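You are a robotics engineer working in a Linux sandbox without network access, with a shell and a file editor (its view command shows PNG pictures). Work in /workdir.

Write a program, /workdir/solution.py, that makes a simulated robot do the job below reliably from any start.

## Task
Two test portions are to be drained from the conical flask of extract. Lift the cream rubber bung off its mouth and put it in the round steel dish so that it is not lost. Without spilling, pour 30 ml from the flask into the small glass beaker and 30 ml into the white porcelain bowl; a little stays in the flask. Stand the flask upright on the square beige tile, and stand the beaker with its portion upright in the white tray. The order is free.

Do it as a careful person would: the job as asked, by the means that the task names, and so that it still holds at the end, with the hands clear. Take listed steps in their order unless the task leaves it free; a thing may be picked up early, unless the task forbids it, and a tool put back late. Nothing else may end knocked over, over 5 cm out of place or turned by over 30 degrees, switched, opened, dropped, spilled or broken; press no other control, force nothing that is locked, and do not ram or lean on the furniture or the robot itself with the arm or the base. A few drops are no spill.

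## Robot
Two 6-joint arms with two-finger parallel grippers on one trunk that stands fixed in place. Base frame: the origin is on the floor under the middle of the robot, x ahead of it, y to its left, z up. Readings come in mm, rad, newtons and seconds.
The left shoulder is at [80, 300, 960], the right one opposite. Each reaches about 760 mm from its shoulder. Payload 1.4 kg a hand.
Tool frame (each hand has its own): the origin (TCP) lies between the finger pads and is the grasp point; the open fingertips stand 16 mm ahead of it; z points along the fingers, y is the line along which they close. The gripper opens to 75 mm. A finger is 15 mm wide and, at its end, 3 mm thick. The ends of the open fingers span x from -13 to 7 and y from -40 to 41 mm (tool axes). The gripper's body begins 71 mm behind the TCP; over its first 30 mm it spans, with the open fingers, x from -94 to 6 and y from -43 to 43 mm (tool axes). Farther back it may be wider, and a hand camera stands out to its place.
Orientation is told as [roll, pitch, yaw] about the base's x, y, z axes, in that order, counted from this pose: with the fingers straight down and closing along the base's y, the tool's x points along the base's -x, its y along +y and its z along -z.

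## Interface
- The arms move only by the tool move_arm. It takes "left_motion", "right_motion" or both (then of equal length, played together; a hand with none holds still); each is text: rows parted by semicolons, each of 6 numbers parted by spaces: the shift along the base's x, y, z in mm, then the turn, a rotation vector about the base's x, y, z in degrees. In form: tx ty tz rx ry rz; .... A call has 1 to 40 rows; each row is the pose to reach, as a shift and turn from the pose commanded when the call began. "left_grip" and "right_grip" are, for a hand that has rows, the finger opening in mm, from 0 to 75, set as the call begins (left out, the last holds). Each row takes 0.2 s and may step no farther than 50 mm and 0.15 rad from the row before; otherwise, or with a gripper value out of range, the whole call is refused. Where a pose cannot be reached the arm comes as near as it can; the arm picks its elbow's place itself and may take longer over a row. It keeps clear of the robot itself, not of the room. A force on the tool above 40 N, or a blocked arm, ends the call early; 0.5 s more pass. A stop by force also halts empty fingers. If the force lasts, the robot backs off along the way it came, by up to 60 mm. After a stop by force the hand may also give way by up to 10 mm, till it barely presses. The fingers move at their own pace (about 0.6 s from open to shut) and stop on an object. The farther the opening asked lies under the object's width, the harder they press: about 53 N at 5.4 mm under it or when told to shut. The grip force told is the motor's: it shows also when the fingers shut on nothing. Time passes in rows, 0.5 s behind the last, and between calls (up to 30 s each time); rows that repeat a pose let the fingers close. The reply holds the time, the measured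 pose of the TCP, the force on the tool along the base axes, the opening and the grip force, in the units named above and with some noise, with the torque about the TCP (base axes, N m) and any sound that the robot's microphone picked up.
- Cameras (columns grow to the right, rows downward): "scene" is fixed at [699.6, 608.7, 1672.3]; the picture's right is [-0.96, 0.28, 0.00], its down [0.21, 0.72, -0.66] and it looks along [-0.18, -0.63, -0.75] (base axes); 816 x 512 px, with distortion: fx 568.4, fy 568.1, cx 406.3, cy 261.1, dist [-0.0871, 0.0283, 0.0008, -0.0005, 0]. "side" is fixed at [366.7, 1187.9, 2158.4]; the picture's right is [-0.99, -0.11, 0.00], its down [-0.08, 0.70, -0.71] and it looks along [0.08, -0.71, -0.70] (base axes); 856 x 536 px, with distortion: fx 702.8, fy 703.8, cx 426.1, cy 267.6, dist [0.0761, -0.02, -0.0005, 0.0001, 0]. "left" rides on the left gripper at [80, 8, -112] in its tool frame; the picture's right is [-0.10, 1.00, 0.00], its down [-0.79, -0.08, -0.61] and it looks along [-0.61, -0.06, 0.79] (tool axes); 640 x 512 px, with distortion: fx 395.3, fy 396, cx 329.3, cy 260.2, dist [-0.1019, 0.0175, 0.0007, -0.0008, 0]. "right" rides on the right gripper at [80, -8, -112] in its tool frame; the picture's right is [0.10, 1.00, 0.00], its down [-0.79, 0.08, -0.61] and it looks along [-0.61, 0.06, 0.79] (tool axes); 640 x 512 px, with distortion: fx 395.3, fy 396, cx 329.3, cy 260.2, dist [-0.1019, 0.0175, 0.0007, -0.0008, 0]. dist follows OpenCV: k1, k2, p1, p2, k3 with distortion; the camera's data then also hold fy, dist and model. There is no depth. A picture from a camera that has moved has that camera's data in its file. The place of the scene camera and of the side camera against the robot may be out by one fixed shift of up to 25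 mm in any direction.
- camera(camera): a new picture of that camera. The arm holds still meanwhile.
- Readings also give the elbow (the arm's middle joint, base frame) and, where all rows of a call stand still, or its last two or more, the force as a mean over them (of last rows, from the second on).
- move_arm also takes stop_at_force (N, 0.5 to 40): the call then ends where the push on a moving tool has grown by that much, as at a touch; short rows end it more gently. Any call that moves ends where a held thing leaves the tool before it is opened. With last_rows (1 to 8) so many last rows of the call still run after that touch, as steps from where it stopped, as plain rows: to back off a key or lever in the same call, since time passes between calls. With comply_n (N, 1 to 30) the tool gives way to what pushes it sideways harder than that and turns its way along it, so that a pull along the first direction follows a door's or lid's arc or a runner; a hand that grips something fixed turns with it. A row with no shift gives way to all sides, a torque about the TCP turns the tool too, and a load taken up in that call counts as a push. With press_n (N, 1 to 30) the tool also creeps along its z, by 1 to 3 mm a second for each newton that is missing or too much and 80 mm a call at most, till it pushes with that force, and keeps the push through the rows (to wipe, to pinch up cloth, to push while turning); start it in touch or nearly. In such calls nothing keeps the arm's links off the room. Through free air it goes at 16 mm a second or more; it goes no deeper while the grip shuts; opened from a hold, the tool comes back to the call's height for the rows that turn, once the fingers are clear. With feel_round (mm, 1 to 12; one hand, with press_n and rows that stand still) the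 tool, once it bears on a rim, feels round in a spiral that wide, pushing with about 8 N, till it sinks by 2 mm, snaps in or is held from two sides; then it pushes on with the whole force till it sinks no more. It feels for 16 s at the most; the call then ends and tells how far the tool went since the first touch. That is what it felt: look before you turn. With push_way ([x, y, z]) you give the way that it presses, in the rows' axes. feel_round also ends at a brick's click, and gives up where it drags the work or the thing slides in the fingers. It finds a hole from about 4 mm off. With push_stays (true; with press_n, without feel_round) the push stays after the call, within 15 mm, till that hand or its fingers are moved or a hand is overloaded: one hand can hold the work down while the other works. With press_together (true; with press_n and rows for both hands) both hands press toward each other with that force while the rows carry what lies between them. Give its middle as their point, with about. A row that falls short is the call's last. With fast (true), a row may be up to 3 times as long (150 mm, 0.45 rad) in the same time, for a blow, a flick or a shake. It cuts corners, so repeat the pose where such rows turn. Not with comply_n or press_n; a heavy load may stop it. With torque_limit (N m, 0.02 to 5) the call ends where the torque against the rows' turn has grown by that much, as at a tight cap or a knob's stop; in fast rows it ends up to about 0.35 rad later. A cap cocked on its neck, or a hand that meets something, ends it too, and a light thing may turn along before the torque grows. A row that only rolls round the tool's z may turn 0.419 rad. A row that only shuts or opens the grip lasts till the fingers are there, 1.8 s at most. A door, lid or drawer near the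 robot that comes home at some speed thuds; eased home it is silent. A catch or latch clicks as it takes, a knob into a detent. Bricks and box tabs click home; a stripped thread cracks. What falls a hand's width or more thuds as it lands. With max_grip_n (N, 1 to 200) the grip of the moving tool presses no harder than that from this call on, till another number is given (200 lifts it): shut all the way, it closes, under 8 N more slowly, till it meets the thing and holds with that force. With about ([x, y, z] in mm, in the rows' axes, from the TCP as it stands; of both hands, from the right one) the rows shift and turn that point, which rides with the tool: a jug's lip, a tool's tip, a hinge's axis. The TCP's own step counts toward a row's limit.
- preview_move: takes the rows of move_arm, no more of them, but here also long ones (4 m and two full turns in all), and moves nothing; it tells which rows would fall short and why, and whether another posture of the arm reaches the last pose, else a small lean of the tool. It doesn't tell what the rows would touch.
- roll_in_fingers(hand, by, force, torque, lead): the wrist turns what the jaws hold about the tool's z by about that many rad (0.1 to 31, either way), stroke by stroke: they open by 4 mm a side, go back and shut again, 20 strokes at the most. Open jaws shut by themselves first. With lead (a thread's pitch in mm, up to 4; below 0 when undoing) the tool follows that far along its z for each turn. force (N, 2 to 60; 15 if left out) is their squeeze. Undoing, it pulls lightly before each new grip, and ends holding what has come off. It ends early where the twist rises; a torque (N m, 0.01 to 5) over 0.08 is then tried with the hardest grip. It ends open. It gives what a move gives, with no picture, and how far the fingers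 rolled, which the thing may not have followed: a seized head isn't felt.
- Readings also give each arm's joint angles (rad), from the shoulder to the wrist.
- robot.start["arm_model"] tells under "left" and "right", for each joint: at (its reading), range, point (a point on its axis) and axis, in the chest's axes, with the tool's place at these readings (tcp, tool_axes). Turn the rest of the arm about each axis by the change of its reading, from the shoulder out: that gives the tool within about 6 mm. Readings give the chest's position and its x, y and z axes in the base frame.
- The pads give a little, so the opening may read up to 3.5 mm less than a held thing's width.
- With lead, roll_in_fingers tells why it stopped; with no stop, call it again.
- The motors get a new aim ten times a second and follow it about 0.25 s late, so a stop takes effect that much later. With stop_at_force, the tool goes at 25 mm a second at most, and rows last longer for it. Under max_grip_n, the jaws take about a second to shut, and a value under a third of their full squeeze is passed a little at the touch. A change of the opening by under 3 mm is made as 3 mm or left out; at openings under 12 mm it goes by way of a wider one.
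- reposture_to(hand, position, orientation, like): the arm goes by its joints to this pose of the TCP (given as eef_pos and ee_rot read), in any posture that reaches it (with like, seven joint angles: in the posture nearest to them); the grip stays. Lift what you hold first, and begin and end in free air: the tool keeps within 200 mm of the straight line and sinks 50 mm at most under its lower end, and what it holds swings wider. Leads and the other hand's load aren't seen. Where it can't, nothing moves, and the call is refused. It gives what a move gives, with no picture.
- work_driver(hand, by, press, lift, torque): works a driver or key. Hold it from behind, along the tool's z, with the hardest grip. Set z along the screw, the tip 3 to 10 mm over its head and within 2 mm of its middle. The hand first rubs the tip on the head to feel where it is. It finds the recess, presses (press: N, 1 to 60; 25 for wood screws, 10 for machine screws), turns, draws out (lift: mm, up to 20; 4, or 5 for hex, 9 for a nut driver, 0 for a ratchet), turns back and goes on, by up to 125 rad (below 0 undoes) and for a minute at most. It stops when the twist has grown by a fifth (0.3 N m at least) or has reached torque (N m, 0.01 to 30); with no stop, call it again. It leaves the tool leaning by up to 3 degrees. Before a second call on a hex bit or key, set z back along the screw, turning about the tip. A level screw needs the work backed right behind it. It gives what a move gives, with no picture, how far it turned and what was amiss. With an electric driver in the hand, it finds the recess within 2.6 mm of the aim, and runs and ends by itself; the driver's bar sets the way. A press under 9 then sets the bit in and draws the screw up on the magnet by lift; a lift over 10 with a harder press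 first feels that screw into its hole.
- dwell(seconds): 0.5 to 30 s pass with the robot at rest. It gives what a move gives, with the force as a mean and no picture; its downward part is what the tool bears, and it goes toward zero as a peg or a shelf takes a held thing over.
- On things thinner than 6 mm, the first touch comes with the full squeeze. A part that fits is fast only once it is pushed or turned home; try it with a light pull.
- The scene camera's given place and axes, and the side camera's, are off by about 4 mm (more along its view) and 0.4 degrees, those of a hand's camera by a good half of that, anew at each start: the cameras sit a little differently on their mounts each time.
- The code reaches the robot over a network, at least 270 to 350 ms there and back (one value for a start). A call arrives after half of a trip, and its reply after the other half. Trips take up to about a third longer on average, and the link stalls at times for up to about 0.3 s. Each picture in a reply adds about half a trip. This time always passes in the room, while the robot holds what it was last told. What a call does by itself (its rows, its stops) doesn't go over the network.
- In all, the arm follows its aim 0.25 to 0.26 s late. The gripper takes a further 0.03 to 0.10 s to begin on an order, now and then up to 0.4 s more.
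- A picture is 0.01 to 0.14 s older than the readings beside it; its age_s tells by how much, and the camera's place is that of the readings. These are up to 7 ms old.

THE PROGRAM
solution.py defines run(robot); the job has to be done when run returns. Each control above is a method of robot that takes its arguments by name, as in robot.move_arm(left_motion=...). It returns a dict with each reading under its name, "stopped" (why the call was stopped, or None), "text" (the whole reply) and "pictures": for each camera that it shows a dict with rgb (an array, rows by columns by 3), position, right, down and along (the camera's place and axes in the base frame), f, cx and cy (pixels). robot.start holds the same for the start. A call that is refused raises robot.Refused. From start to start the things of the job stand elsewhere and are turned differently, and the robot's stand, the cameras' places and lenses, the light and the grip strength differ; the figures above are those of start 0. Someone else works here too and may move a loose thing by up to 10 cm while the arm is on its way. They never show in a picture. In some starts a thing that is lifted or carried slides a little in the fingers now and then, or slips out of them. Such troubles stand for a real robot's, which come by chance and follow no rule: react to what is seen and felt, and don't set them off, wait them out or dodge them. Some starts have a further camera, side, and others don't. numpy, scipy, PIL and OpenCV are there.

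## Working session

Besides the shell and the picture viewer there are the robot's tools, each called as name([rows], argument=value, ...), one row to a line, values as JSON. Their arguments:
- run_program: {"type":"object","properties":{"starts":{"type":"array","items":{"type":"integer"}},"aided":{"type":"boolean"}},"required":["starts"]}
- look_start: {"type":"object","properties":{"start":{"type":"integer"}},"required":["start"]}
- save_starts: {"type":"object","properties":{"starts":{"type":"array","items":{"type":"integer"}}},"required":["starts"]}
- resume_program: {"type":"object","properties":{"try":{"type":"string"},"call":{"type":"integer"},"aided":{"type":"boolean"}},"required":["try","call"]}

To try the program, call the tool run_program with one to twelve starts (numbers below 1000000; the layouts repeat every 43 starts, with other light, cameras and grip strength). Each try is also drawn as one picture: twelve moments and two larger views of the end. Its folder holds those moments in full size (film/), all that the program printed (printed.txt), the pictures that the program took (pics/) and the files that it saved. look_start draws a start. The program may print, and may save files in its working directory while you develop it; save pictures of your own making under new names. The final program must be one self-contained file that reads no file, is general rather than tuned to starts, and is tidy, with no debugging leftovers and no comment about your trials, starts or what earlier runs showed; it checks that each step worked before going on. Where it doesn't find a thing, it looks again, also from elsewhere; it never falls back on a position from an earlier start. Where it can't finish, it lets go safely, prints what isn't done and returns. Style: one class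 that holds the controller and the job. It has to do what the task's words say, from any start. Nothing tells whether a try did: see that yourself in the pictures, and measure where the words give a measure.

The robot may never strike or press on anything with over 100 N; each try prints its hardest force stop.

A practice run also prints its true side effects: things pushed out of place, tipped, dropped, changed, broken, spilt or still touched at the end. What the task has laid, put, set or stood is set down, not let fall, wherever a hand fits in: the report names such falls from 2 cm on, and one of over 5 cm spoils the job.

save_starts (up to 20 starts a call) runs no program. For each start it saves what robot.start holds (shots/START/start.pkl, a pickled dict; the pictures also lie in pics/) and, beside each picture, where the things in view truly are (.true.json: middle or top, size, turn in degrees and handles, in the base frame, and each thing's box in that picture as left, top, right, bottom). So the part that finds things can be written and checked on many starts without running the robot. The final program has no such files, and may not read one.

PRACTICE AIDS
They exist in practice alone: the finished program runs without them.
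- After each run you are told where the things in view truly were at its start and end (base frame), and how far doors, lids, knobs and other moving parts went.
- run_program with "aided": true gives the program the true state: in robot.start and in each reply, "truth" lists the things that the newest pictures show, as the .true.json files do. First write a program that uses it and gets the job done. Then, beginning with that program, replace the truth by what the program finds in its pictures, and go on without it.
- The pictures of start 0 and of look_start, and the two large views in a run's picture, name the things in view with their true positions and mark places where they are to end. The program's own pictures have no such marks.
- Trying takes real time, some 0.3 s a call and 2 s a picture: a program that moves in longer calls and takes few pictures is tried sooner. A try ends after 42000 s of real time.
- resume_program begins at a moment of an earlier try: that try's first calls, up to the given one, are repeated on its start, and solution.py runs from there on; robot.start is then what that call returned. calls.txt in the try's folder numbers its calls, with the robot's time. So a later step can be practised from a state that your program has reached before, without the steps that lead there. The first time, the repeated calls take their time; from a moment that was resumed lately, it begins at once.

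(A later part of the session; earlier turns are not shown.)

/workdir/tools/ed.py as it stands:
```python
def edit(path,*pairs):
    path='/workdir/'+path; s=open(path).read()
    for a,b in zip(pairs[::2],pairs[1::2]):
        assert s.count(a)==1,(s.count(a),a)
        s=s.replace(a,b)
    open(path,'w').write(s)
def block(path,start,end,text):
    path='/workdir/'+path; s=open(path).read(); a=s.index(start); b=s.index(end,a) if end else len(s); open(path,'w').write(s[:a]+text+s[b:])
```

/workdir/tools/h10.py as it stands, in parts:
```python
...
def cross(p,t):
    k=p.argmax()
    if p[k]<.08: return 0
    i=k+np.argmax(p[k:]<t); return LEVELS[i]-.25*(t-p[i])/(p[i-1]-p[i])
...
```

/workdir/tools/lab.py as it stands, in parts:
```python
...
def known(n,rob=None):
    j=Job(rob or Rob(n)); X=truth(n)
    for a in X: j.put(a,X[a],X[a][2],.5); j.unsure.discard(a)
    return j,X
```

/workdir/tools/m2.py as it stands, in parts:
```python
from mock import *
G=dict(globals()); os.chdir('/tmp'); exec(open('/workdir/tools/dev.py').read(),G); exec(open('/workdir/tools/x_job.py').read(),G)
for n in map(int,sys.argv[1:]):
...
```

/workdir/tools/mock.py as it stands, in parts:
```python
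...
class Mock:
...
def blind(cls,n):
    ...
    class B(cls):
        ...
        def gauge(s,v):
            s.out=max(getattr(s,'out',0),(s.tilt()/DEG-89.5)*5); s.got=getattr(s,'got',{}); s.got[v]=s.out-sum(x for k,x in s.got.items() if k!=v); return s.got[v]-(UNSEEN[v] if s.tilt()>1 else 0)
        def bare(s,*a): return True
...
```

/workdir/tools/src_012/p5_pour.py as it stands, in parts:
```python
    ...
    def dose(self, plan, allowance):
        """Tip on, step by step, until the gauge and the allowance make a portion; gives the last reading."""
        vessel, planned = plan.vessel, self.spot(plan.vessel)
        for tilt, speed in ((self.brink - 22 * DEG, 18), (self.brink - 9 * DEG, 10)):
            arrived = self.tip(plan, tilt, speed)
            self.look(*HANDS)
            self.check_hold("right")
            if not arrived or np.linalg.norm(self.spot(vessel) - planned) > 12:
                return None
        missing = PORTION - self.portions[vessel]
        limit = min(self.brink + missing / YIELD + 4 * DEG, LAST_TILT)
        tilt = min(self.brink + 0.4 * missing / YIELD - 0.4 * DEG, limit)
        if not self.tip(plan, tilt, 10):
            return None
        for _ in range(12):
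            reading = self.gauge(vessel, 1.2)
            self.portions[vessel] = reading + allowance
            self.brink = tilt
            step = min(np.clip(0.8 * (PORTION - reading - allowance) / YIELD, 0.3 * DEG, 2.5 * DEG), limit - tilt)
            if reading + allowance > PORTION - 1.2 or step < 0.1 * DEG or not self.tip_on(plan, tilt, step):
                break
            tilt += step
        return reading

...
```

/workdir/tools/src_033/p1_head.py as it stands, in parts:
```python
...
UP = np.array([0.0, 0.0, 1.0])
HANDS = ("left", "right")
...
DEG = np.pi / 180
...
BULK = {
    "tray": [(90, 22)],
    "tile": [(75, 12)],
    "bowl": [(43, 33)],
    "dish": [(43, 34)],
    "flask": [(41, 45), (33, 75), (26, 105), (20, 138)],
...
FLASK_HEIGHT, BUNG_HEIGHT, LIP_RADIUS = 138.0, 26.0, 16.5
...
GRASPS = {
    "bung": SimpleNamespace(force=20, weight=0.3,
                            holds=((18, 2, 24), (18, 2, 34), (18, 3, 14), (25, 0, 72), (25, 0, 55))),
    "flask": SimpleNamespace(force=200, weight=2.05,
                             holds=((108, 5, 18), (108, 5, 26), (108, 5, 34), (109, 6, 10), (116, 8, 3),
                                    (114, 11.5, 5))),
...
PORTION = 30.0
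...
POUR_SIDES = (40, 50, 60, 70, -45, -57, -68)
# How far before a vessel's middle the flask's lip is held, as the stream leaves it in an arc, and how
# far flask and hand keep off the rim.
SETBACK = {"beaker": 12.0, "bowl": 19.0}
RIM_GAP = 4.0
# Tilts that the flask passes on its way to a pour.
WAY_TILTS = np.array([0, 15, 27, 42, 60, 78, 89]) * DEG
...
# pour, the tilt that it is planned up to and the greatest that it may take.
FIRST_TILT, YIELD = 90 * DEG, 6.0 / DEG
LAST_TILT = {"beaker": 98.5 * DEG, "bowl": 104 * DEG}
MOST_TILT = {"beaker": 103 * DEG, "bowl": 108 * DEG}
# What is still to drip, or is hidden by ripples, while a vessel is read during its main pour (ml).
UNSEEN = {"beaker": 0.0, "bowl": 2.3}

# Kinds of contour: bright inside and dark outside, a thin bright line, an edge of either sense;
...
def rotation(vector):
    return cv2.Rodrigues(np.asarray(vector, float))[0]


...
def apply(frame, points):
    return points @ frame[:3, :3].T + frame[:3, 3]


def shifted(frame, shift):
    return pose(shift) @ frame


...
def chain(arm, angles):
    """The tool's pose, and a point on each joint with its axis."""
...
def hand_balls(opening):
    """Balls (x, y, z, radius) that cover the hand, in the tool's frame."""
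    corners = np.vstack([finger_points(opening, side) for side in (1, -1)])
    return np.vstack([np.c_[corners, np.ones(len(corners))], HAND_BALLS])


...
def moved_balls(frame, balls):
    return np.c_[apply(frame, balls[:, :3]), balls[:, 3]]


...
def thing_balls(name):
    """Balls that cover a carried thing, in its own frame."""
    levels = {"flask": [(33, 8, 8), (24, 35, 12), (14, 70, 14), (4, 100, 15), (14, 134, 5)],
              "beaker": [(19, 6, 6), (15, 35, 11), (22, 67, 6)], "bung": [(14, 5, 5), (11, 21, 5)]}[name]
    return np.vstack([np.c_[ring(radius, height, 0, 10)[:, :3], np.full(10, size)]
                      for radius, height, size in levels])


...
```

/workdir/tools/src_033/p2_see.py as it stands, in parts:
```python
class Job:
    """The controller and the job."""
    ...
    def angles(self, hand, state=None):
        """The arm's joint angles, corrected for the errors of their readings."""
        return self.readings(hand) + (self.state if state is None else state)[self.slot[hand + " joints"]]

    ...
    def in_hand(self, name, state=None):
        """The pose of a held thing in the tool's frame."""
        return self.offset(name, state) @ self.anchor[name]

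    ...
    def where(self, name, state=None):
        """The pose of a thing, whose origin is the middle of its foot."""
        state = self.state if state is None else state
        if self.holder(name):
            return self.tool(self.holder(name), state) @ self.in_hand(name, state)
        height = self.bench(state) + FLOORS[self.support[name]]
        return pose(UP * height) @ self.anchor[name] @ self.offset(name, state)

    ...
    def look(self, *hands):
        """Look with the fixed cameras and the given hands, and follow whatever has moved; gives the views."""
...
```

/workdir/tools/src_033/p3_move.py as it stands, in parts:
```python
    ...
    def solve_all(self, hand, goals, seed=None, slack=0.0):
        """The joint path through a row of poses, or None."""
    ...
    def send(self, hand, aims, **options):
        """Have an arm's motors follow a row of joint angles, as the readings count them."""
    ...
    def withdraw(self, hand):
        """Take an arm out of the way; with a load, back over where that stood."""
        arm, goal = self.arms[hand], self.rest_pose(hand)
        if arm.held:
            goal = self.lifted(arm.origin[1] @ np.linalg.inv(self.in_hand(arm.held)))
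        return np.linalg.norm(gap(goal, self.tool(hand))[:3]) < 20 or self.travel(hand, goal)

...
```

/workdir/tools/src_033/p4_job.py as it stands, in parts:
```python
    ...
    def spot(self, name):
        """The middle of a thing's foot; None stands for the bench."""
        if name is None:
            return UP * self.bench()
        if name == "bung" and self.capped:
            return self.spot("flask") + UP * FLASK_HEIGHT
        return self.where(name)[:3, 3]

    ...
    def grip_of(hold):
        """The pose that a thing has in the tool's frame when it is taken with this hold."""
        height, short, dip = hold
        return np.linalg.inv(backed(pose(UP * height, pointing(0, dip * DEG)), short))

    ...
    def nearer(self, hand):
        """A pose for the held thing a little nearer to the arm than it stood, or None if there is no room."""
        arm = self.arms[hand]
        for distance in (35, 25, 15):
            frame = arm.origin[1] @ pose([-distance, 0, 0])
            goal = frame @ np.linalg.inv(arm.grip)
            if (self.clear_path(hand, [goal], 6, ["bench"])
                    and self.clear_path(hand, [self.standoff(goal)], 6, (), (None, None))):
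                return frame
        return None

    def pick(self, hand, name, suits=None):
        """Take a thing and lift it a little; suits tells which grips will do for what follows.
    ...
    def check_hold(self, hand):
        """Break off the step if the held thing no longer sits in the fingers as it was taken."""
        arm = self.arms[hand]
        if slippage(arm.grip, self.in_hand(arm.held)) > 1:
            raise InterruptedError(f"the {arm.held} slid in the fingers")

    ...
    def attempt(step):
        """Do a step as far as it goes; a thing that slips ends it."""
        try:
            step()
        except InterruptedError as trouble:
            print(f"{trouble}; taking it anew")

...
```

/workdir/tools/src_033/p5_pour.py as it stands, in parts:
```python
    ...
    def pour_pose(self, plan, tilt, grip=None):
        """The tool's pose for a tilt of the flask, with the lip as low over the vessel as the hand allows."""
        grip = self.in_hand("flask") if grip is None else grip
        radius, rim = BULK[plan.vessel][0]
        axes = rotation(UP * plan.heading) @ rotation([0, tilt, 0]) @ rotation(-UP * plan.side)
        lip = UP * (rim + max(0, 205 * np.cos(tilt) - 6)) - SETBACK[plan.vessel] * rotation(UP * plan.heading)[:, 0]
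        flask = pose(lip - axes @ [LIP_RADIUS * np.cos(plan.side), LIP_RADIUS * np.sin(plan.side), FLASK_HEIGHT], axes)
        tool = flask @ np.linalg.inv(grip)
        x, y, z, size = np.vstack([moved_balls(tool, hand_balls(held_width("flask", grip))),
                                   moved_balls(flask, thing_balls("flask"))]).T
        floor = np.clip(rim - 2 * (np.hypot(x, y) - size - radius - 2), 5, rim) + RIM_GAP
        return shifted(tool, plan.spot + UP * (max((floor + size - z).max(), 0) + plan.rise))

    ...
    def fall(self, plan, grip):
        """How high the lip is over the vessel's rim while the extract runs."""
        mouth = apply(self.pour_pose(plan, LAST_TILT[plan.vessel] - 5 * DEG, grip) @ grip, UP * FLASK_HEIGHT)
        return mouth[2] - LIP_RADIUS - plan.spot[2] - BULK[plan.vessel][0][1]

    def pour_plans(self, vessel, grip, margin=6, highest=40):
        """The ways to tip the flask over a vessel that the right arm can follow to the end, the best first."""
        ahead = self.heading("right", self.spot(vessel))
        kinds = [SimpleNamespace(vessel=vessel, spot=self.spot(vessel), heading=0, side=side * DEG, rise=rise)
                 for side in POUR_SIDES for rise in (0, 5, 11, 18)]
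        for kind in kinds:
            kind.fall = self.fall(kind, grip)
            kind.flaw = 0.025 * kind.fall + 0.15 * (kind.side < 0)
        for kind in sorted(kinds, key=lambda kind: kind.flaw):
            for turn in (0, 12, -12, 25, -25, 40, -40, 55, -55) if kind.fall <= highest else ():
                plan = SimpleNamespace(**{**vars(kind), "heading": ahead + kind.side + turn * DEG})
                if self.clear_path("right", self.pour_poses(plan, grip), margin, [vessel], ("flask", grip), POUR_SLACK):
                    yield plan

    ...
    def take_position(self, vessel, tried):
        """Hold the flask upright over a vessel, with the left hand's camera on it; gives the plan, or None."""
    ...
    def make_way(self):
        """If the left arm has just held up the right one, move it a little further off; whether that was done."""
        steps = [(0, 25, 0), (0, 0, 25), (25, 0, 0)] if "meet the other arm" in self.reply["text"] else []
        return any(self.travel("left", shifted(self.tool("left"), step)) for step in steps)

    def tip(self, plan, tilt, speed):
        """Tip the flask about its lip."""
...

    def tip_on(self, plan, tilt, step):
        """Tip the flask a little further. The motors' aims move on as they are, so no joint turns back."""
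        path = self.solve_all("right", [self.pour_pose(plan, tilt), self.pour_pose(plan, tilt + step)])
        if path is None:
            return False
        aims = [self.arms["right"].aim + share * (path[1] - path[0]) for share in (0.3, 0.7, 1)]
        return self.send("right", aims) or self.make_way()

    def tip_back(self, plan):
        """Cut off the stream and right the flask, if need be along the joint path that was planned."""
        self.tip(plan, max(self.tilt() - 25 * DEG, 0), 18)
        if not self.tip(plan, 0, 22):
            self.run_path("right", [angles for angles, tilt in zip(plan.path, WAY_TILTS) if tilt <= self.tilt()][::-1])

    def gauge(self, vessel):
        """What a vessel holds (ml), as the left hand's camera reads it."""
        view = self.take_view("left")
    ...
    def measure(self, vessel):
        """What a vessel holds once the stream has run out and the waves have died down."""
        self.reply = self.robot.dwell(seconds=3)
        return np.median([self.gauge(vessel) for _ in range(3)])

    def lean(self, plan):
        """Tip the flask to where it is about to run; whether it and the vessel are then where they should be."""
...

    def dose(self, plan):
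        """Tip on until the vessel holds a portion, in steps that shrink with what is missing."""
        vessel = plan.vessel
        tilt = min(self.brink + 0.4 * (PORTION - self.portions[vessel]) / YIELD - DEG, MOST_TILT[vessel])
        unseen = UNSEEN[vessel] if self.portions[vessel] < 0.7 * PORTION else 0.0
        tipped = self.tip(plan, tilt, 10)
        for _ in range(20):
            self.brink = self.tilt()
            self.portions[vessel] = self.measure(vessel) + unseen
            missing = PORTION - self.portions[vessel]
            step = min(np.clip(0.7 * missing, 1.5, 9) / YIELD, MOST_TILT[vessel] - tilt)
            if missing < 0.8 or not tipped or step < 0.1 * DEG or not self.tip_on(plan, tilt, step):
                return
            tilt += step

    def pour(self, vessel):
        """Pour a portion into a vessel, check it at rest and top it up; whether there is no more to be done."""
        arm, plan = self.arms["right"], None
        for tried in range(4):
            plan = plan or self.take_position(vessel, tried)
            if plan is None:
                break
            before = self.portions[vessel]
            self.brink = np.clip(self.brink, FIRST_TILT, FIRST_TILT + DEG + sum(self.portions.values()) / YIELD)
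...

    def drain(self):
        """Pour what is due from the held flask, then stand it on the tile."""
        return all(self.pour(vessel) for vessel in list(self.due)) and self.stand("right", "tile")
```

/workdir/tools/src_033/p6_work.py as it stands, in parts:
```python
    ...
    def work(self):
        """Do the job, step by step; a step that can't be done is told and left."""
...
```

```bash
cd /workdir/tools; export OMP_NUM_THREADS=1 OPENBLAS_NUM_THREADS=1; cat > /tmp/e1.py <<'E'
import sys; sys.path.insert(0,'/workdir/tools')
from ed import *
edit('src/p1_head.py',
'''# How far before a vessel's middle the flask's lip is held, as the stream leaves it in an arc, and how
# far flask and hand keep off the rim.
SETBACK = {"beaker": 12.0, "bowl": 19.0}
RIM_GAP = 4.0
''','''# How far before a vessel's middle the flask's lip is held, as the stream leaves it in an arc, how high
# over the rim at the least, and how far flask and hand keep off the rim.
SETBACK = {"beaker": 13.0, "bowl": 19.0}
LEAST_FALL, RIM_GAP = 6.5, 4.0
''',
'FIRST_TILT, YIELD = 90 * DEG, 6.0 / DEG','FIRST_TILT, YIELD = 88 * DEG, 6.0 / DEG',
'''# What is still to drip, or is hidden by ripples, while a vessel is read during its main pour (ml).
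UNSEEN = {"beaker": 0.0, "bowl": 2.3}
''','''# The share of what a step frees that is still to drip, or is hidden by ripples, when the vessel is next read.
UNSEEN = {"beaker": 0.0, "bowl": 0.6}
''')
edit('src/p5_pour.py',
'''        lip = UP * (rim + max(0, 205 * np.cos(tilt) - 6)) - SETBACK[plan.vessel] * rotation(UP * plan.heading)[:, 0]
''','''        lip = rotation(UP * plan.heading) @ [-SETBACK[plan.vessel], 0, rim + max(LEAST_FALL, 205 * np.cos(tilt) - 6)]
''',
'kind.fall = self.fall(kind, grip)','kind.fall = round(self.fall(kind, grip), 1)')
block('src/p5_pour.py','    def tip_on(','    def tip_back(','''    def tip_on(self, plan, tilt, step):
        """Tip the flask a little further, and ease its mouth toward the planned place, as the lighter arm rises.

        The motors' aims move on as they are, so the joints keep their lag.
        """
        here, there = self.pour_pose(plan, tilt), self.pour_pose(plan, tilt + step)
        planned = self.pour_pose(plan, self.tilt()) @ self.in_hand("flask")
        error = apply(planned, UP * FLASK_HEIGHT) - apply(self.where("flask"), UP * FLASK_HEIGHT)
        most = 2.5 * step / DEG
        path = self.solve_all("right", [here, shifted(there, np.clip(0.8 * error, -most, most))])
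        if path is None:
            return False
        aims = [self.arms["right"].aim + share * (path[1] - path[0]) for share in (0.3, 0.7, 1)]
        return self.send("right", aims) or self.make_way()

''')
block('src/p5_pour.py','    def dose(','    def pour(self','''    def dose(self, plan):
        """Tip on until the vessel holds a portion, in steps that shrink with what is missing."""
        vessel, unseen = plan.vessel, 0.0
        tilt = min(self.brink + 0.5 * (PORTION - self.portions[vessel]) / YIELD - 2 * DEG, MOST_TILT[vessel])
        tipped = self.tip(plan, tilt, 10)
        for _ in range(20):
            self.brink = self.tilt()
            amount = self.portions[vessel] = self.measure(vessel)
            freed = np.clip(0.7 * (PORTION - amount - unseen), 1, 9 if amount else 13)
            step = min(freed / YIELD, MOST_TILT[vessel] - tilt)
            enough = amount + 0.7 * unseen > PORTION - 0.8
            if enough or not tipped or step < 0.1 * DEG or not self.tip_on(plan, tilt, step):
                return
            tilt, unseen = tilt + step, UNSEEN[vessel] * (freed + 0.4 * unseen)

''')
E
python /tmp/e1.py; cat > m11.py <<'E'
from mock import *
for n in map(int,sys.argv[1:]):
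    r=Mock(n)
    class J(blind(Job,n)):
        def dose(s,p):
            a,b,c=s.solve_all('right',[s.pour_pose(p,91*DEG),s.pour_pose(p,93*DEG),shifted(s.pour_pose(p,91*DEG),-UP*4)])
            print(n,p.vessel,'side %.0f fall %.1f'%(p.side/DEG,p.fall),'2deg',((b-a)/DEG).round(2),'4mm',((c-a)/DEG).round(2)); Job.dose(s,p)
        def serve(s): pass
    J(r).work()
E
(python m11.py 16 0 18 & python m11.py 3 1 31; wait)
```

```text
3 beaker side 70 fall 14.1 2deg [ 0.22  0.4  -0.16 -0.82  0.93 -2.03] 4mm [ 0.    0.47  0.03 -0.5   0.    0.  ]
3 bowl side 50 fall 7.4 2deg [ 0.53  0.53  0.49 -1.66  1.61 -1.24] 4mm [ 0.    0.65  0.1  -0.74 -0.    0.  ]
not done: the beaker is not in its place on the tray
1 beaker side 40 fall 6.5 2deg [ 0.49  0.59 -0.56  0.21  1.85 -0.75] 4mm [ 0.    0.31  0.37 -0.68  0.    0.  ]
1 bowl side 50 fall 7.3 2deg [ 0.54  0.54  0.48 -1.66  1.61 -1.24] 4mm [ 0.    0.66  0.1  -0.75 -0.    0.  ]
not done: the beaker is not in its place on the tray
31 beaker side 70 fall 11.7 2deg [ 0.24  0.35 -0.33 -0.3   0.92 -1.88] 4mm [ 0.    0.46  0.01 -0.47 -0.    0.  ]
31 bowl side 50 fall 8.0 2deg [ 0.42  0.66 -0.71  0.26  1.61 -1.15] 4mm [ 0.    0.41  0.18 -0.59 -0.    0.  ]
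not done: the beaker is not in its place on the tray
16 beaker side 70 fall 11.6 2deg [ 0.24  0.34 -0.31 -0.31  0.92 -1.88] 4mm [ 0.    0.46  0.01 -0.47 -0.    0.  ]
16 bowl side 50 fall 8.1 2deg [ 0.51  0.16  0.59 -1.27  1.6  -1.18] 4mm [ 0.    0.54  0.13 -0.67 -0.    0.  ]
not done: the beaker is not in its place on the tray
0 beaker side 50 fall 8.2 2deg [ 0.37  0.75 -0.85  0.21  1.61 -1.17] 4mm [ 0.    0.28  0.38 -0.66 -0.    0.  ]
0 bowl side 50 fall 7.2 2deg [ 0.55  0.58  0.47 -1.69  1.63 -1.23] 4mm [ 0.    0.68  0.09 -0.78 -0.    0.  ]
not done: the beaker is not in its place on the tray
18 beaker side 60 fall 10.4 2deg [ 0.27  0.85 -1.06  0.03  1.32 -1.64] 4mm [ 0.    0.28  0.36 -0.64  0.    0.  ]
18 bowl side 50 fall 7.2 2deg [ 0.47  0.58  0.06 -0.96  1.66 -1.3 ] 4mm [ 0.    0.54  0.1  -0.64 -0.    0.  ]
not done: the beaker is not in its place on the tray
```

```bash
cd /workdir/tools; export OMP_NUM_THREADS=1 OPENBLAS_NUM_THREADS=1; cat > /tmp/e2.py <<'E'
import sys; sys.path.insert(0,'/workdir/tools')
from ed import *
edit('src/p5_pour.py','np.clip(0.8 * error, -most, most)','np.clip(0.7 * error, -most, most)')
block('src/p5_pour.py','    def dose(','    def drain(self','''    def dose(self, plan):
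        """Tip on until the vessel holds a portion, in steps that shrink with what is missing.

        Gives whether the flow stalled: the flask is tipped as far as it may be, and that was not enough.
        """
        vessel, unseen = plan.vessel, 0.0
        tilt = self.brink + 0.5 * (PORTION - self.portions[vessel]) / YIELD - 2 * DEG
        tipped = self.tip(plan, tilt, 10)
        for _ in range(40):
            self.brink = self.tilt()
            amount = self.portions[vessel] = self.measure(vessel)
            if amount + 0.7 * unseen > PORTION - 0.8 or not tipped:
                return False
            freed = np.clip(0.7 * (PORTION - amount - unseen), 1, 9 if amount else 13)
            if tilt + freed / YIELD > (MOST_TILT if amount else LAST_TILT)[vessel]:
                break
            tipped = self.tip_on(plan, tilt, freed / YIELD)
            tilt, unseen = tilt + freed / YIELD, UNSEEN[vessel] * (freed + 0.4 * unseen)
        return True

    def pour(self, vessel):
        """Pour a portion into a vessel, check it at rest and top it up; whether there is no more to be done.

        A flow that stalls may mean that the flask has turned in the fingers. So the flask counts as
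        empty only when a top-up brings nothing either.
        """
        arm, plan = self.arms["right"], None
        for tried in range(4):
            plan = plan or self.take_position(vessel, tried)
            if plan is None:
                break
            before = self.portions[vessel]
            self.brink = np.clip(self.brink, FIRST_TILT, FIRST_TILT + 3 * DEG + sum(self.portions.values()) / YIELD)
            try:
                ready = self.lean(plan)
                stalled = ready and self.dose(plan)
            finally:
                if arm.held:
                    arm.weight -= 0.01 * (self.portions[vessel] - before)
                    self.tip_back(plan)
            if not ready:
                plan = None
                continue
            amount = self.portions[vessel] = self.measure(vessel)
            if amount >= PORTION - 3 or (stalled and 0 < before and amount < before + 2):
                self.due.remove(vessel)
                break
            self.look("right")
            self.check_hold("right")
            if stalled:
                raise InterruptedError("too little ran out of the flask")
        self.withdraw("left")
        return vessel not in self.due

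''')
edit('src/p4_job.py','''        arm = self.arms[hand]
        self.withdraw(HANDS[hand == "left"])
        self.attempt(lambda: self.pick(hand, name, suits) and deliver())
        if arm.held:
''','''        arm, other = self.arms[hand], HANDS[hand == "left"]
        self.withdraw(other)
        self.attempt(lambda: self.pick(hand, name, suits) and deliver())
        if arm.held:
            self.withdraw(other)
''')
E
python /tmp/e2.py; cat > /tmp/s1.py <<'E'
import numpy as np
R=np.random.default_rng(0)
def sim(policy,k):
    Y=R.uniform(5,7); b=R.normal(2.2,1.1); t=1 if policy=='old' else .5; T=t; out=0; un=0; n=0; seq=[]
    def flow(s):
        nonlocal out
        e=max((T-b)*Y+4-out,0)
        if e>0: out+=e-1/(1/e+k*s)
    while True:
        flow(5); r=max(out+R.normal(0,1.3),0); r=r*(r>2.5); flow(2); n+=1; seq.append(round(r))
        if policy=='old':
            m=30-r-2.3
            if m<.8: break
            f=np.clip(.7*m,1.5,9)
        else:
            if r+.7*un>29.2: break
            f=np.clip(.7*(30-r-un),1,9 if r else 13); un=policy*(f+.4*un)
        t+=f/6; T=max(T,t+R.normal(0,.2))
    flow(1.5); return out,n,seq
for k in (.005,.0133,.04):
  for p in ('old',.3,.45,.6):
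    S=[sim(p,k) for _ in range(3000)]; o=np.array([s[0] for s in S]); print(k,p,o.mean().round(1),o.std().round(2),(o>34).mean().round(3),(o<27).mean().round(3),np.mean([s[1] for s in S]).round(1),S[0][2],S[1][2])
E
python /tmp/s1.py; python h23.py 033 88352 >/dev/null 2>&1; cat h23.py; awk '{printf "%s:%s ",$1,substr($4,1,1)}' ../runs/033_start88352/calls.txt | cut -c600-1700
```

```text
0.005 old 31.0 1.58 0.033 0.004 6.7 [0, 0, 7, 13, 20, 25, 31] [0, 3, 8, 13, 20, 25, 30]
0.005 0.3 31.7 1.53 0.059 0.002 6.6 [0, 0, 6, 11, 22, 31] [0, 3, 0, 9, 19, 25, 31]
0.005 0.45 30.9 1.53 0.017 0.007 6.7 [0, 0, 8, 12, 17, 25, 29] [0, 0, 4, 8, 19, 26, 30]
0.005 0.6 30.2 1.52 0.002 0.03 7.0 [0, 5, 6, 14, 22, 29] [0, 0, 6, 10, 22, 23, 28]
0.0133 old 30.0 1.49 0.007 0.021 6.1 [0, 0, 3, 11, 19, 22, 28] [0, 4, 11, 20, 27]
0.0133 0.3 30.7 1.41 0.009 0.005 6.3 [0, 3, 8, 13, 22, 28, 30] [0, 0, 13, 25, 28, 31]
0.0133 0.45 30.1 1.44 0.005 0.019 6.6 [0, 3, 11, 22, 26, 30] [0, 0, 8, 17, 22, 24, 29]
0.0133 0.6 29.5 1.47 0.0 0.051 7.0 [0, 0, 4, 6, 17, 22, 27] [0, 4, 11, 22, 25, 25, 28]
0.04 old 29.1 1.51 0.002 0.075 5.8 [0, 7, 17, 22, 24, 30] [0, 0, 9, 19, 26, 30]
0.04 0.3 30.1 1.45 0.004 0.019 6.4 [0, 0, 16, 20, 29] [0, 6, 15, 21, 24, 29]
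0.04 0.45 29.6 1.54 0.004 0.049 6.8 [0, 0, 5, 13, 21, 29] [0, 0, 12, 14, 25, 31]
0.04 0.6 29.2 1.56 0.0 0.081 7.1 [0, 0, 5, 16, 19, 24, 31] [0, 13, 17, 22, 27]
from g0 import *
D=pickle.load(open('/workdir/view/gauge%s.pkl'%sys.argv[1],'rb'))
ims=[];labs=[]
for w in sys.argv[2:]:
    for d in [d for d in D if d['name']==sys.argv[1]+'_start'+w][::3]:
        im=cv2.imread(d['file'])[0:300,110:570][::-1,::-1]; im=(255*(im/255.)**.65).astype(np.uint8)
        ims.append(im.copy()); labs.append('%s %s %.0f'%(d['ves'],d['tag'],d['old']))
montage(ims,'/workdir/view/a.png',3,.95,labs)
 119:c 120:m 121:c 122:c 123:c 124:c 125:m 126:c 127:c 128:c 129:c 130:m 131:c 132:c 133:c 134:c 135:m 136:c 137:c 138:c 139:c 140:m 141:d 142:c 143:c 144:c 145:m 146:d 147:c 148:c 149:c 150:m 151:d 152:c 153:c 154:c 155:m 156:d 157:c 158:c 159:c 160:m 161:d 162:c 163:c 164:c 165:m 166:d 167:c 168:c 169:c 170:m 171:d 172:c 173:c 174:c 175:m 176:d 177:c 178:c 179:c 180:m 181:d 182:c 183:c 184:c 185:m 186:m 187:d 188:c 189:c 190:c 191:c 192:c 193:c 194:m 195:m 196:c 197:c 198:c 199:c 200:m 201:c 202:c 203:c 204:c 205:m 206:c 207:c 208:c 209:c 210:m 211:m 212:m 213:c 214:c 215:c 216:c 217:m 218:c 219:c 220:c 221:m 222:m 223:m 224:m 225:m 226:c 227:c 228:c 229:m 230:m 231:c 232:c 233:c 234:m 235:c 236:c 237:c 238:m 239:c 240:c 241:c 242:m 243:c 244:c 245:c 246:m 247:m 248:m 249:m 250:m 251:m 252:c 253:c 254:c 255:m 256:c 257:c 258:c 259:c 260:m 261:c 262:c 263:c 264:c 265:m 266:c 267:c 268:c 269:c 270:m 271:c 272:c 273:c 274:c 275:m 276:d 277:c 278:c 279:c 280:m 281:d 282:c 283:c 284:c 285:m 286:d 287:c 288:c 289:c 290:m 291:d 292:c 293:c 294:c 295:m 296:d 297:c 298:c 299:c 300:m 301:m 30
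```

```bash
cd /workdir/tools; export OMP_NUM_THREADS=1 OPENBLAS_NUM_THREADS=1; python - <<'E'
from ed import *
edit('src/p5_pour.py','for _ in range(40):','for _ in range(12):')
edit('tools/mock.py',"return s.got[v]-(UNSEEN[v] if s.tilt()>1 else 0)","return s.got[v]*(s.got[v]>(14 if v=='beaker' else 2))")
E
cat > m12.py <<'E'
from mock import *
import io,contextlib
for arg in sys.argv[1:]:
    n,mode=arg.split(','); n=int(n); r=Mock(n); out=[]
    class J(blind(Job,n)):
        off=0; done=False
        def sag(s,h,q,w):
            if sys._getframe(1).f_code.co_name=='rep' and s.arms[h].held=='flask' and s.flag: w=1.8-.013*sum(getattr(s,'got',{}).values())
            return Job.sag(s,h,q,w)
        flag=False
        def pour(s,v):
            s.flag=True
            try: return Job.pour(s,v)
            finally: s.flag=False
        def pick(s,*a): s.off=0; out.append('PICK '+a[1]); return Job.pick(s,*a)
        def measure(s,v):
            if mode==v and not s.done and s.tilt()>1: s.off=13; s.done=True
            if mode=='late' and not s.done and s.portions[v]>15: s.off=13; s.done=True
            s.out=min(max(getattr(s,'out',0),(s.tilt()/DEG-s.off-89)*5),55 if mode=='dry' else 68); s.got=getattr(s,'got',{}); s.got[v]=s.out-sum(x for k,x in s.got.items() if k!=v)
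            m=apply(s.where('flask'),UP*138)-s.spot(v)
            out.append('%.1f:%.0fml(%.0f,%.0f)'%(s.tilt()/DEG,s.got[v],np.hypot(*m[:2]),m[2]-16.5-BULK[v][0][1]) if s.tilt()>1 else 'R%.0f'%s.got[v]); return s.got[v]*(s.got[v]>(14 if v=='beaker' else 2))
    f=io.StringIO()
    with contextlib.redirect_stdout(f): J(r).work()
    print(arg,*out,f.getvalue(),flush=True)
E
(python m12.py 16,no 30,beaker 0,late & python m12.py 3,no 1,bowl 31,dry; wait)
```

```text
3,no PICK bung PICK flask 88.7:0ml(14,14) 90.8:9ml(13,14) 93.0:20ml(12,15) 94.2:26ml(12,16) 94.7:28ml(11,16) 94.8:29ml(12,17) 94.9:30ml(11,18) R30 95.8:4ml(18,11) 97.3:12ml(17,9) 98.9:20ml(17,8) 99.4:22ml(16,9) 100.0:25ml(16,8) 100.3:27ml(16,8) 100.5:28ml(16,7) 100.7:29ml(16,7) R29 PICK beaker done, with 30 ml in the beaker and 29 ml in the bowl

1,bowl PICK bung PICK flask 88.7:0ml(14,8) 90.8:9ml(13,7) 93.0:20ml(12,7) 94.3:26ml(12,7) 94.7:29ml(12,8) 94.9:29ml(12,8) R29 95.7:0ml(18,10) 97.8:0ml(17,8) 100.0:0ml(16,7) 102.2:0ml(16,7) R0 PICK flask 97.0:11ml(18,12) 98.6:19ml(17,9) 99.4:23ml(17,9) 99.8:25ml(16,8) 100.2:27ml(16,7) 100.4:28ml(16,8) 100.5:28ml(16,8) 100.7:29ml(16,7) R29 PICK beaker too little ran out of the flask; taking it anew
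done, with 29 ml in the beaker and 29 ml in the bowl

16,no PICK flask PICK bung PICK flask 88.7:0ml(14,13) 90.8:9ml(13,12) 93.0:20ml(12,13) 94.2:26ml(12,14) 94.7:28ml(12,15) 94.8:29ml(11,16) 94.9:30ml(12,17) R30 95.8:4ml(18,12) 97.4:12ml(18,10) 98.9:20ml(16,10) 99.4:22ml(17,9) 100.0:25ml(17,8) 100.3:27ml(16,8) 100.5:28ml(16,8) 100.7:29ml(16,8) R29 PICK beaker done, with 30 ml in the beaker and 29 ml in the bowl

31,dry PICK bung PICK flask PICK flask 88.6:0ml(14,14) 90.8:9ml(13,12) 93.0:20ml(12,13) 94.2:26ml(12,15) 94.6:28ml(12,15) 94.8:29ml(11,17) 94.9:30ml(11,18) R30 95.6:4ml(18,11) 97.1:11ml(17,10) 98.7:19ml(16,9) 99.3:22ml(16,9) 99.9:25ml(16,8) 100.1:25ml(17,8) 100.5:25ml(16,8) 100.9:25ml(16,7) 101.2:25ml(16,7) 101.5:25ml(15,7) 101.9:25ml(16,6) 102.2:25ml(15,7) R25 PICK flask 99.3:25ml(17,10) 99.8:25ml(17,8) 100.2:25ml(16,8) 100.5:25ml(16,7) 100.8:25ml(16,6) 101.2:25ml(15,7) 101.5:25ml(16,6) 101.8:25ml(16,7) 102.2:25ml(16,7) 102.5:25ml(15,6) 102.9:25ml(15,6) 103.2:25ml(15,6) R25 PICK beaker too little ran out of the flask; taking it anew
not done: the bowl holds 25 ml

30,beaker PICK flask PICK bung PICK flask 88.7:0ml(14,7) 90.7:0ml(12,7) 92.9:0ml(12,7) 95.0:0ml(11,7) 97.1:0ml(11,6) R0 PICK flask 91.7:14ml(13,7) 94.0:25ml(12,8) 94.7:28ml(12,8) 94.9:30ml(12,8) R30 95.7:4ml(18,10) 97.2:11ml(17,9) 98.7:19ml(16,8) 99.3:22ml(17,8) 99.9:25ml(16,7) 100.1:26ml(16,7) 100.4:27ml(16,7) 100.6:28ml(16,7) 100.8:29ml(16,7) R29 PICK beaker too little ran out of the flask; taking it anew
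done, with 30 ml in the beaker and 29 ml in the bowl

0,late PICK bung PICK flask 88.7:0ml(14,10) 90.8:9ml(13,9) 93.0:20ml(12,10) 94.3:20ml(12,9) 95.4:20ml(12,9) 96.6:20ml(11,8) 97.6:20ml(10,8) 98.9:20ml(11,7) 99.9:20ml(10,8) 101.1:20ml(10,6) 102.2:20ml(9,7) R20 PICK flask 93.6:23ml(13,10) 94.4:27ml(12,9) 94.7:29ml(12,9) 94.9:30ml(12,9) R30 95.9:5ml(18,11) 97.5:13ml(17,9) 98.9:20ml(17,8) 99.5:23ml(16,8) 100.0:25ml(16,8) 100.3:27ml(16,7) 100.5:28ml(16,7) 100.7:29ml(16,7) R29 PICK beaker too little ran out of the flask; taking it anew
done, with 30 ml in the beaker and 29 ml in the bowl
```

```bash
cd /workdir/tools; export OMP_NUM_THREADS=1 OPENBLAS_NUM_THREADS=1; cat > /tmp/s2.py <<'E'
import sys; sys.path.insert(0,'/workdir/tools')
from lab import *
j,X=known(16)
for hold in GRASPS['flask'].holds:
  g=j.grip_of(hold)
  for side in (40,50,60,70):
    p=SimpleNamespace(vessel='beaker',spot=np.zeros(3),heading=0,side=side*DEG,rise=0); o=[]
    for t in (88,90,92,94,96,98):
        T=j.pour_pose(p,t*DEG,g); o.append('%.1f'%(apply(T@g,UP*138)[2]-16.5-72))
    T=j.pour_pose(p,93*DEG,g); H=hand_balls(37.5); B=np.vstack([moved_balls(T,H),moved_balls(T@g,thing_balls('flask'))]); x,y,z,s=B.T
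    fl=np.clip(72-2*(np.hypot(x,y)-s-30),5,72)+4; i=np.argmax(fl+s-z)
    print(hold,side,*o,'limit',H[i] if i<len(H) else 'flask',B[i].round())
E
python /tmp/s2.py; sed -n '/^def thing_balls/,/^def ring/p' ../src/p1_head.py
```

```text
(108, 5, 18) 40 6.5 6.5 6.5 6.5 6.4 6.3 limit flask [-17.   3.  82.   5.]
(108, 5, 18) 50 9.0 8.8 8.5 8.2 7.9 7.5 limit [-22.    24.75   0.     1.  ] [-21.  14.  77.   1.]
(108, 5, 18) 60 11.2 11.0 10.7 10.4 10.4 10.7 limit [-22.    24.75   0.     1.  ] [-21.  11.  77.   1.]
(108, 5, 18) 70 13.0 13.4 13.8 14.1 14.5 14.8 limit [-36.    30.75 -19.     1.  ] [-2. 22. 77.  1.]
(108, 5, 26) 40 8.6 8.4 8.1 7.7 7.4 7.0 limit [-22.    24.75   0.     1.  ] [-21.  16.  77.   1.]
(108, 5, 26) 50 11.0 10.8 10.5 10.2 9.8 9.9 limit [-22.    24.75   0.     1.  ] [-21.  12.  77.   1.]
(108, 5, 26) 60 12.8 12.5 12.7 13.1 13.5 13.8 limit [-36.    30.75 -19.     1.  ] [-1. 20. 77.  1.]
(108, 5, 26) 70 14.9 15.4 15.8 16.2 16.6 16.9 limit [-36.    30.75 -19.     1.  ] [-1. 16. 77.  1.]
(108, 5, 34) 40 11.0 10.7 10.3 10.0 9.7 10.1 limit [-22.    24.75   0.     1.  ] [-22.  14.  77.   1.]
(108, 5, 34) 50 13.0 12.7 12.7 13.1 13.5 13.8 limit [-36.    30.75 -19.     1.  ] [-0. 20. 77.  1.]
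(108, 5, 34) 60 14.8 15.2 15.7 16.1 16.5 16.8 limit [-36.    30.75 -19.     1.  ] [-0. 15. 77.  1.]
(108, 5, 34) 70 17.0 17.5 17.9 18.3 18.8 21.1 limit [-36.    30.75 -19.     1.  ] [-0. 10. 77.  1.]
(109, 6, 10) 40 6.5 6.5 6.5 6.5 6.4 6.3 limit flask [-17.   3.  82.   5.]
(109, 6, 10) 50 6.6 6.5 6.5 6.5 6.4 6.3 limit flask [-17.   1.  81.   5.]
(109, 6, 10) 60 9.1 8.9 8.7 8.4 8.1 7.8 limit [-22.    24.75   0.     1.  ] [-19.  14.  77.   1.]
(109, 6, 10) 70 11.2 11.1 11.5 11.8 12.1 12.4 limit [-36.    30.75 -19.     1.  ] [-3. 28. 77.  1.]
(116, 8, 3) 40 9.4 8.9 8.3 7.8 7.2 6.5 limit [-7.   21.75 16.    1.  ] [-29.  11.  77.   1.]
(116, 8, 3) 50 11.1 10.5 10.0 9.4 8.8 8.2 limit [-7.   21.75 16.    1.  ] [-29.   8.  77.   1.]
(116, 8, 3) 60 12.0 11.5 11.0 10.4 9.8 9.1 limit [-7.   21.75 16.    1.  ] [-29.   4.  77.   1.]
(116, 8, 3) 70 12.3 11.8 11.2 10.7 10.1 9.4 limit [-7.   21.75 16.    1.  ] [-29.  -0.  77.   1.]
(114, 11.5, 5) 40 6.5 6.5 6.5 6.5 6.4 6.3 limit flask [-17.   3.  82.   5.]
(114, 11.5, 5) 50 7.2 6.5 6.5 6.5 6.4 6.3 limit flask [-17.   1.  81.   5.]
(114, 11.5, 5) 60 10.5 9.7 8.8 7.8 6.9 6.3 limit [-7.   21.75 16.    1.  ] [-31.   6.  76.   1.]
(114, 11.5, 5) 70 11.3 10.7 10.1 9.4 8.7 8.1 limit [-7.   21.75 16.    1.  ] [-31.   3.  77.   1.]
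def thing_balls(name):
    """Balls that cover a carried thing, in its own frame."""
    levels = {"flask": [(33, 8, 8), (24, 35, 12), (14, 70, 14), (4, 100, 15), (14, 134, 5)],
              "beaker": [(19, 6, 6), (15, 35, 11), (22, 67, 6)], "bung": [(14, 5, 5), (11, 21, 5)]}[name]
    return np.vstack([np.c_[ring(radius, height, 0, 10)[:, :3], np.full(10, size)]
                      for radius, height, size in levels])


# ---------------------------------------------------------------- contours and pictures

def ring(radius, height, kind, count=40):
```

```bash
cd /workdir/tools; export OMP_NUM_THREADS=1 OPENBLAS_NUM_THREADS=1; sed -e 's/^        flag=False/        flag=False\n        def tip_on(s,p,t,st):\n            e=apply(s.pour_pose(p,s.tilt())@s.in_hand("flask"),UP*138)-apply(s.where("flask"),UP*138); a=s.arms["right"].aim; q=s.angles("right"); r=Job.tip_on(s,p,t,st); print(p.vessel,e.round(1),((s.arms["right"].aim-a)\/DEG).round(2),((s.angles("right")-q)\/DEG).round(2),file=sys.stderr); return r/' m12.py > /tmp/m12d.py; cp /tmp/m12d.py m12d.py; python m12d.py 3,no
```

```text
3,no PICK bung PICK flask 88.7:0ml(14,14) 90.8:9ml(13,14) 93.0:20ml(12,15) 94.2:26ml(12,16) 94.7:28ml(11,16) 94.8:29ml(12,17) 94.9:30ml(11,18) R30 95.8:4ml(18,11) 97.3:12ml(17,9) 98.9:20ml(17,8) 99.4:22ml(16,9) 100.0:25ml(16,8) 100.3:27ml(16,8) 100.5:28ml(16,7) 100.7:29ml(16,7) R29 PICK beaker done, with 30 ml in the beaker and 29 ml in the bowl
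beaker [-0.2  0.2 -1.1] [ 0.27  0.5  -0.17 -0.9   1.06 -2.15] [ 0.29  0.46 -0.17 -0.92  1.09 -2.12]
beaker [-0.  -0.  -0.8] [ 0.24  0.5  -0.16 -0.96  1.01 -2.2 ] [ 0.23  0.46 -0.23 -1.03  1.03 -2.29]
beaker [-0.3 -0.  -1.4] [ 0.14  0.31  0.01 -0.66  0.55 -1.19] [ 0.11  0.23  0.   -0.8   0.63 -1.26]
beaker [-0.5  0.3 -1.9] [ 0.09  0.21  0.02 -0.37  0.25 -0.47] [ 0.11  0.17 -0.06 -0.46  0.29 -0.52]
beaker [-0.3 -0.3 -2.1] [ 0.02  0.03  0.14 -0.23  0.08 -0.22] [ 0.    0.    0.   -0.29  0.06 -0.23]
beaker [-0.6 -0.4 -3.1] [ 0.03 -0.05  0.26 -0.26  0.08 -0.17] [ 0.06  0.    0.   -0.23  0.11 -0.17]
bowl [-0.9 -0.2 -2. ] [ 0.42  0.63  0.5  -1.63  1.21 -0.96] [ 0.4   0.63  0.52 -1.72  1.2  -1.03]
bowl [-0.5  0.1 -0.8] [ 0.4   0.5   0.36 -1.37  1.17 -0.98] [ 0.4   0.46  0.34 -1.49  1.26 -1.03]
bowl [-0.6  0.  -1. ] [ 0.14  0.18  0.16 -0.48  0.34 -0.26] [ 0.17  0.11  0.11 -0.63  0.34 -0.29]
bowl [-0.6 -0.7 -1.7] [ 0.12  0.26  0.28 -0.74  0.4  -0.39] [ 0.11  0.23  0.29 -0.74  0.46 -0.4 ]
bowl [-0.3 -0.1 -0.8] [ 0.07  0.13  0.1  -0.32  0.2  -0.16] [ 0.06  0.11  0.06 -0.4   0.23 -0.17]
bowl [-0.5 -0.1 -1. ] [ 0.08  0.1   0.14 -0.31  0.18 -0.13] [ 0.06  0.11  0.17 -0.34  0.17 -0.17]
bowl [-0.1  0.2 -0.2] [ 0.06  0.07  0.03 -0.16  0.15 -0.1 ] [ 0.11  0.06  0.   -0.17  0.11 -0.11]
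```

```bash
cd /workdir/tools; export OMP_NUM_THREADS=1 OPENBLAS_NUM_THREADS=1; python - <<'E'
from ed import *
block('src/p5_pour.py','    def tip_on(','    def tip_back(','''    def tip_on(self, plan, tilt, step):
        """Tip the flask a little further. The motors' aims move on as they are, so no joint turns back.

        The arm rises as the flask grows lighter, and a stream from higher up splashes; so the shoulder
        also eases the mouth toward its planned height.
        """
        arm = self.arms["right"]
        path = self.solve_all("right", [self.pour_pose(plan, tilt), self.pour_pose(plan, tilt + step)])
        if path is None:
            return False
        mouth = apply(self.where("flask"), UP * FLASK_HEIGHT)
        planned = apply(self.pour_pose(plan, self.tilt()) @ self.in_hand("flask"), UP * FLASK_HEIGHT)
        _, points, axes = chain(arm, self.angles("right"))
        lever, most = np.cross(axes[1], mouth - points[1])[2], 2.5 * step / DEG
        change = path[1] - path[0]
        change[1] += np.clip(0.9 * (planned - mouth)[2], -most, most) / lever
        return self.send("right", [arm.aim + share * change for share in (0.3, 0.7, 1)]) or self.make_way()

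''')
E
rm m12d.py; (python m12.py 16,no 30,no 0,late 18,no & python m12.py 3,no 1,no 31,no 42,no; wait)
```

```text
3,no PICK bung PICK flask 88.7:0ml(14,14) 90.8:9ml(13,14) 93.0:20ml(12,15) 94.2:26ml(12,16) 94.7:28ml(12,17) 94.9:29ml(12,16) R29 95.7:4ml(18,11) 97.2:12ml(18,8) 98.8:20ml(17,9) 99.3:22ml(17,8) 99.9:25ml(17,8) 100.2:26ml(17,8) 100.4:28ml(17,8) 100.6:28ml(17,7) 100.8:29ml(17,7) R29 PICK beaker done, with 29 ml in the beaker and 29 ml in the bowl

1,no PICK bung PICK flask 88.7:0ml(14,8) 90.8:9ml(13,7) 92.9:20ml(12,8) 94.2:26ml(12,8) 94.7:29ml(12,7) 94.9:30ml(12,8) R30 95.8:4ml(18,11) 97.3:12ml(18,9) 98.8:20ml(17,8) 99.4:22ml(17,8) 99.9:25ml(17,7) 100.2:26ml(17,7) 100.5:28ml(17,7) 100.6:28ml(17,7) 100.8:29ml(17,7) R29 PICK beaker done, with 30 ml in the beaker and 29 ml in the bowl

16,no PICK flask PICK bung PICK flask 88.7:0ml(14,13) 90.8:9ml(13,11) 93.0:20ml(13,13) 94.2:26ml(12,14) 94.7:29ml(12,14) 94.9:30ml(12,14) R30 95.7:4ml(18,12) 97.3:12ml(17,10) 98.8:20ml(17,9) 99.3:22ml(17,10) 99.9:25ml(17,8) 100.2:26ml(17,8) 100.4:28ml(17,7) 100.6:28ml(17,8) 100.8:30ml(17,8) R30 PICK beaker done, with 30 ml in the beaker and 30 ml in the bowl

31,no PICK bung PICK flask PICK flask 88.6:0ml(14,14) 90.8:9ml(13,12) 93.0:20ml(12,13) 94.2:26ml(12,14) 94.7:29ml(12,14) 94.9:29ml(12,14) R29 95.6:4ml(18,11) 97.2:11ml(17,9) 98.7:19ml(17,9) 99.2:22ml(17,9) 99.9:25ml(17,8) 100.2:26ml(17,7) 100.4:27ml(17,8) 100.6:28ml(16,7) 100.8:29ml(17,7) R29 PICK beaker done, with 29 ml in the beaker and 29 ml in the bowl

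42,no PICK bung PICK flask 88.7:0ml(13,12) 90.9:9ml(13,11) 93.0:20ml(13,13) 94.3:26ml(12,12) 94.8:29ml(12,11) 94.9:30ml(12,11) R30 95.7:4ml(18,8) 97.2:12ml(17,8) 98.7:19ml(17,7) 99.3:22ml(17,8) 99.9:25ml(17,7) 100.1:26ml(17,6) 100.5:28ml(17,7) 100.6:29ml(17,7) R29 PICK beaker done, with 30 ml in the beaker and 29 ml in the bowl

30,no PICK flask PICK bung PICK flask 88.7:0ml(14,7) 90.8:9ml(13,8) 92.9:19ml(12,8) 94.2:26ml(12,8) 94.7:29ml(12,8) 94.9:30ml(12,7) R30 95.7:4ml(18,9) 97.2:12ml(17,8) 98.7:19ml(17,8) 99.3:22ml(17,7) 99.9:25ml(17,8) 100.2:26ml(17,7) 100.4:28ml(17,7) 100.6:28ml(17,7) 100.7:29ml(17,7) R29 PICK beaker done, with 30 ml in the beaker and 29 ml in the bowl

0,late PICK bung PICK flask 88.7:0ml(14,10) 90.8:9ml(13,9) 93.1:20ml(13,9) 94.3:20ml(12,9) 95.4:20ml(12,8) 96.5:20ml(11,8) 97.6:20ml(11,8) 98.7:20ml(10,7) 99.9:20ml(10,7) 101.0:20ml(10,7) 102.1:20ml(10,7) 103.2:20ml(9,6) R20 PICK flask 93.6:23ml(13,10) 94.5:27ml(12,8) 94.8:29ml(12,9) 95.0:30ml(12,8) R30 96.0:5ml(18,11) 97.5:13ml(18,8) 99.0:20ml(18,8) 99.5:22ml(18,8) 100.1:25ml(18,7) 100.3:26ml(18,8) 100.5:28ml(18,7) 100.8:29ml(18,7) R29 PICK beaker too little ran out of the flask; taking it anew
done, with 30 ml in the beaker and 29 ml in the bowl

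18,no PICK bung PICK flask 88.7:0ml(14,12) 90.8:9ml(13,11) 93.0:20ml(13,12) 94.3:27ml(12,11) 94.8:29ml(12,11) 94.9:30ml(12,11) R30 95.6:4ml(18,9) 97.2:11ml(18,8) 98.8:19ml(17,8) 99.3:22ml(17,8) 99.9:25ml(17,7) 100.1:26ml(17,8) 100.4:28ml(17,7) 100.6:28ml(17,7) 100.8:29ml(17,7) R29 PICK beaker done, with 30 ml in the beaker and 29 ml in the bowl
```

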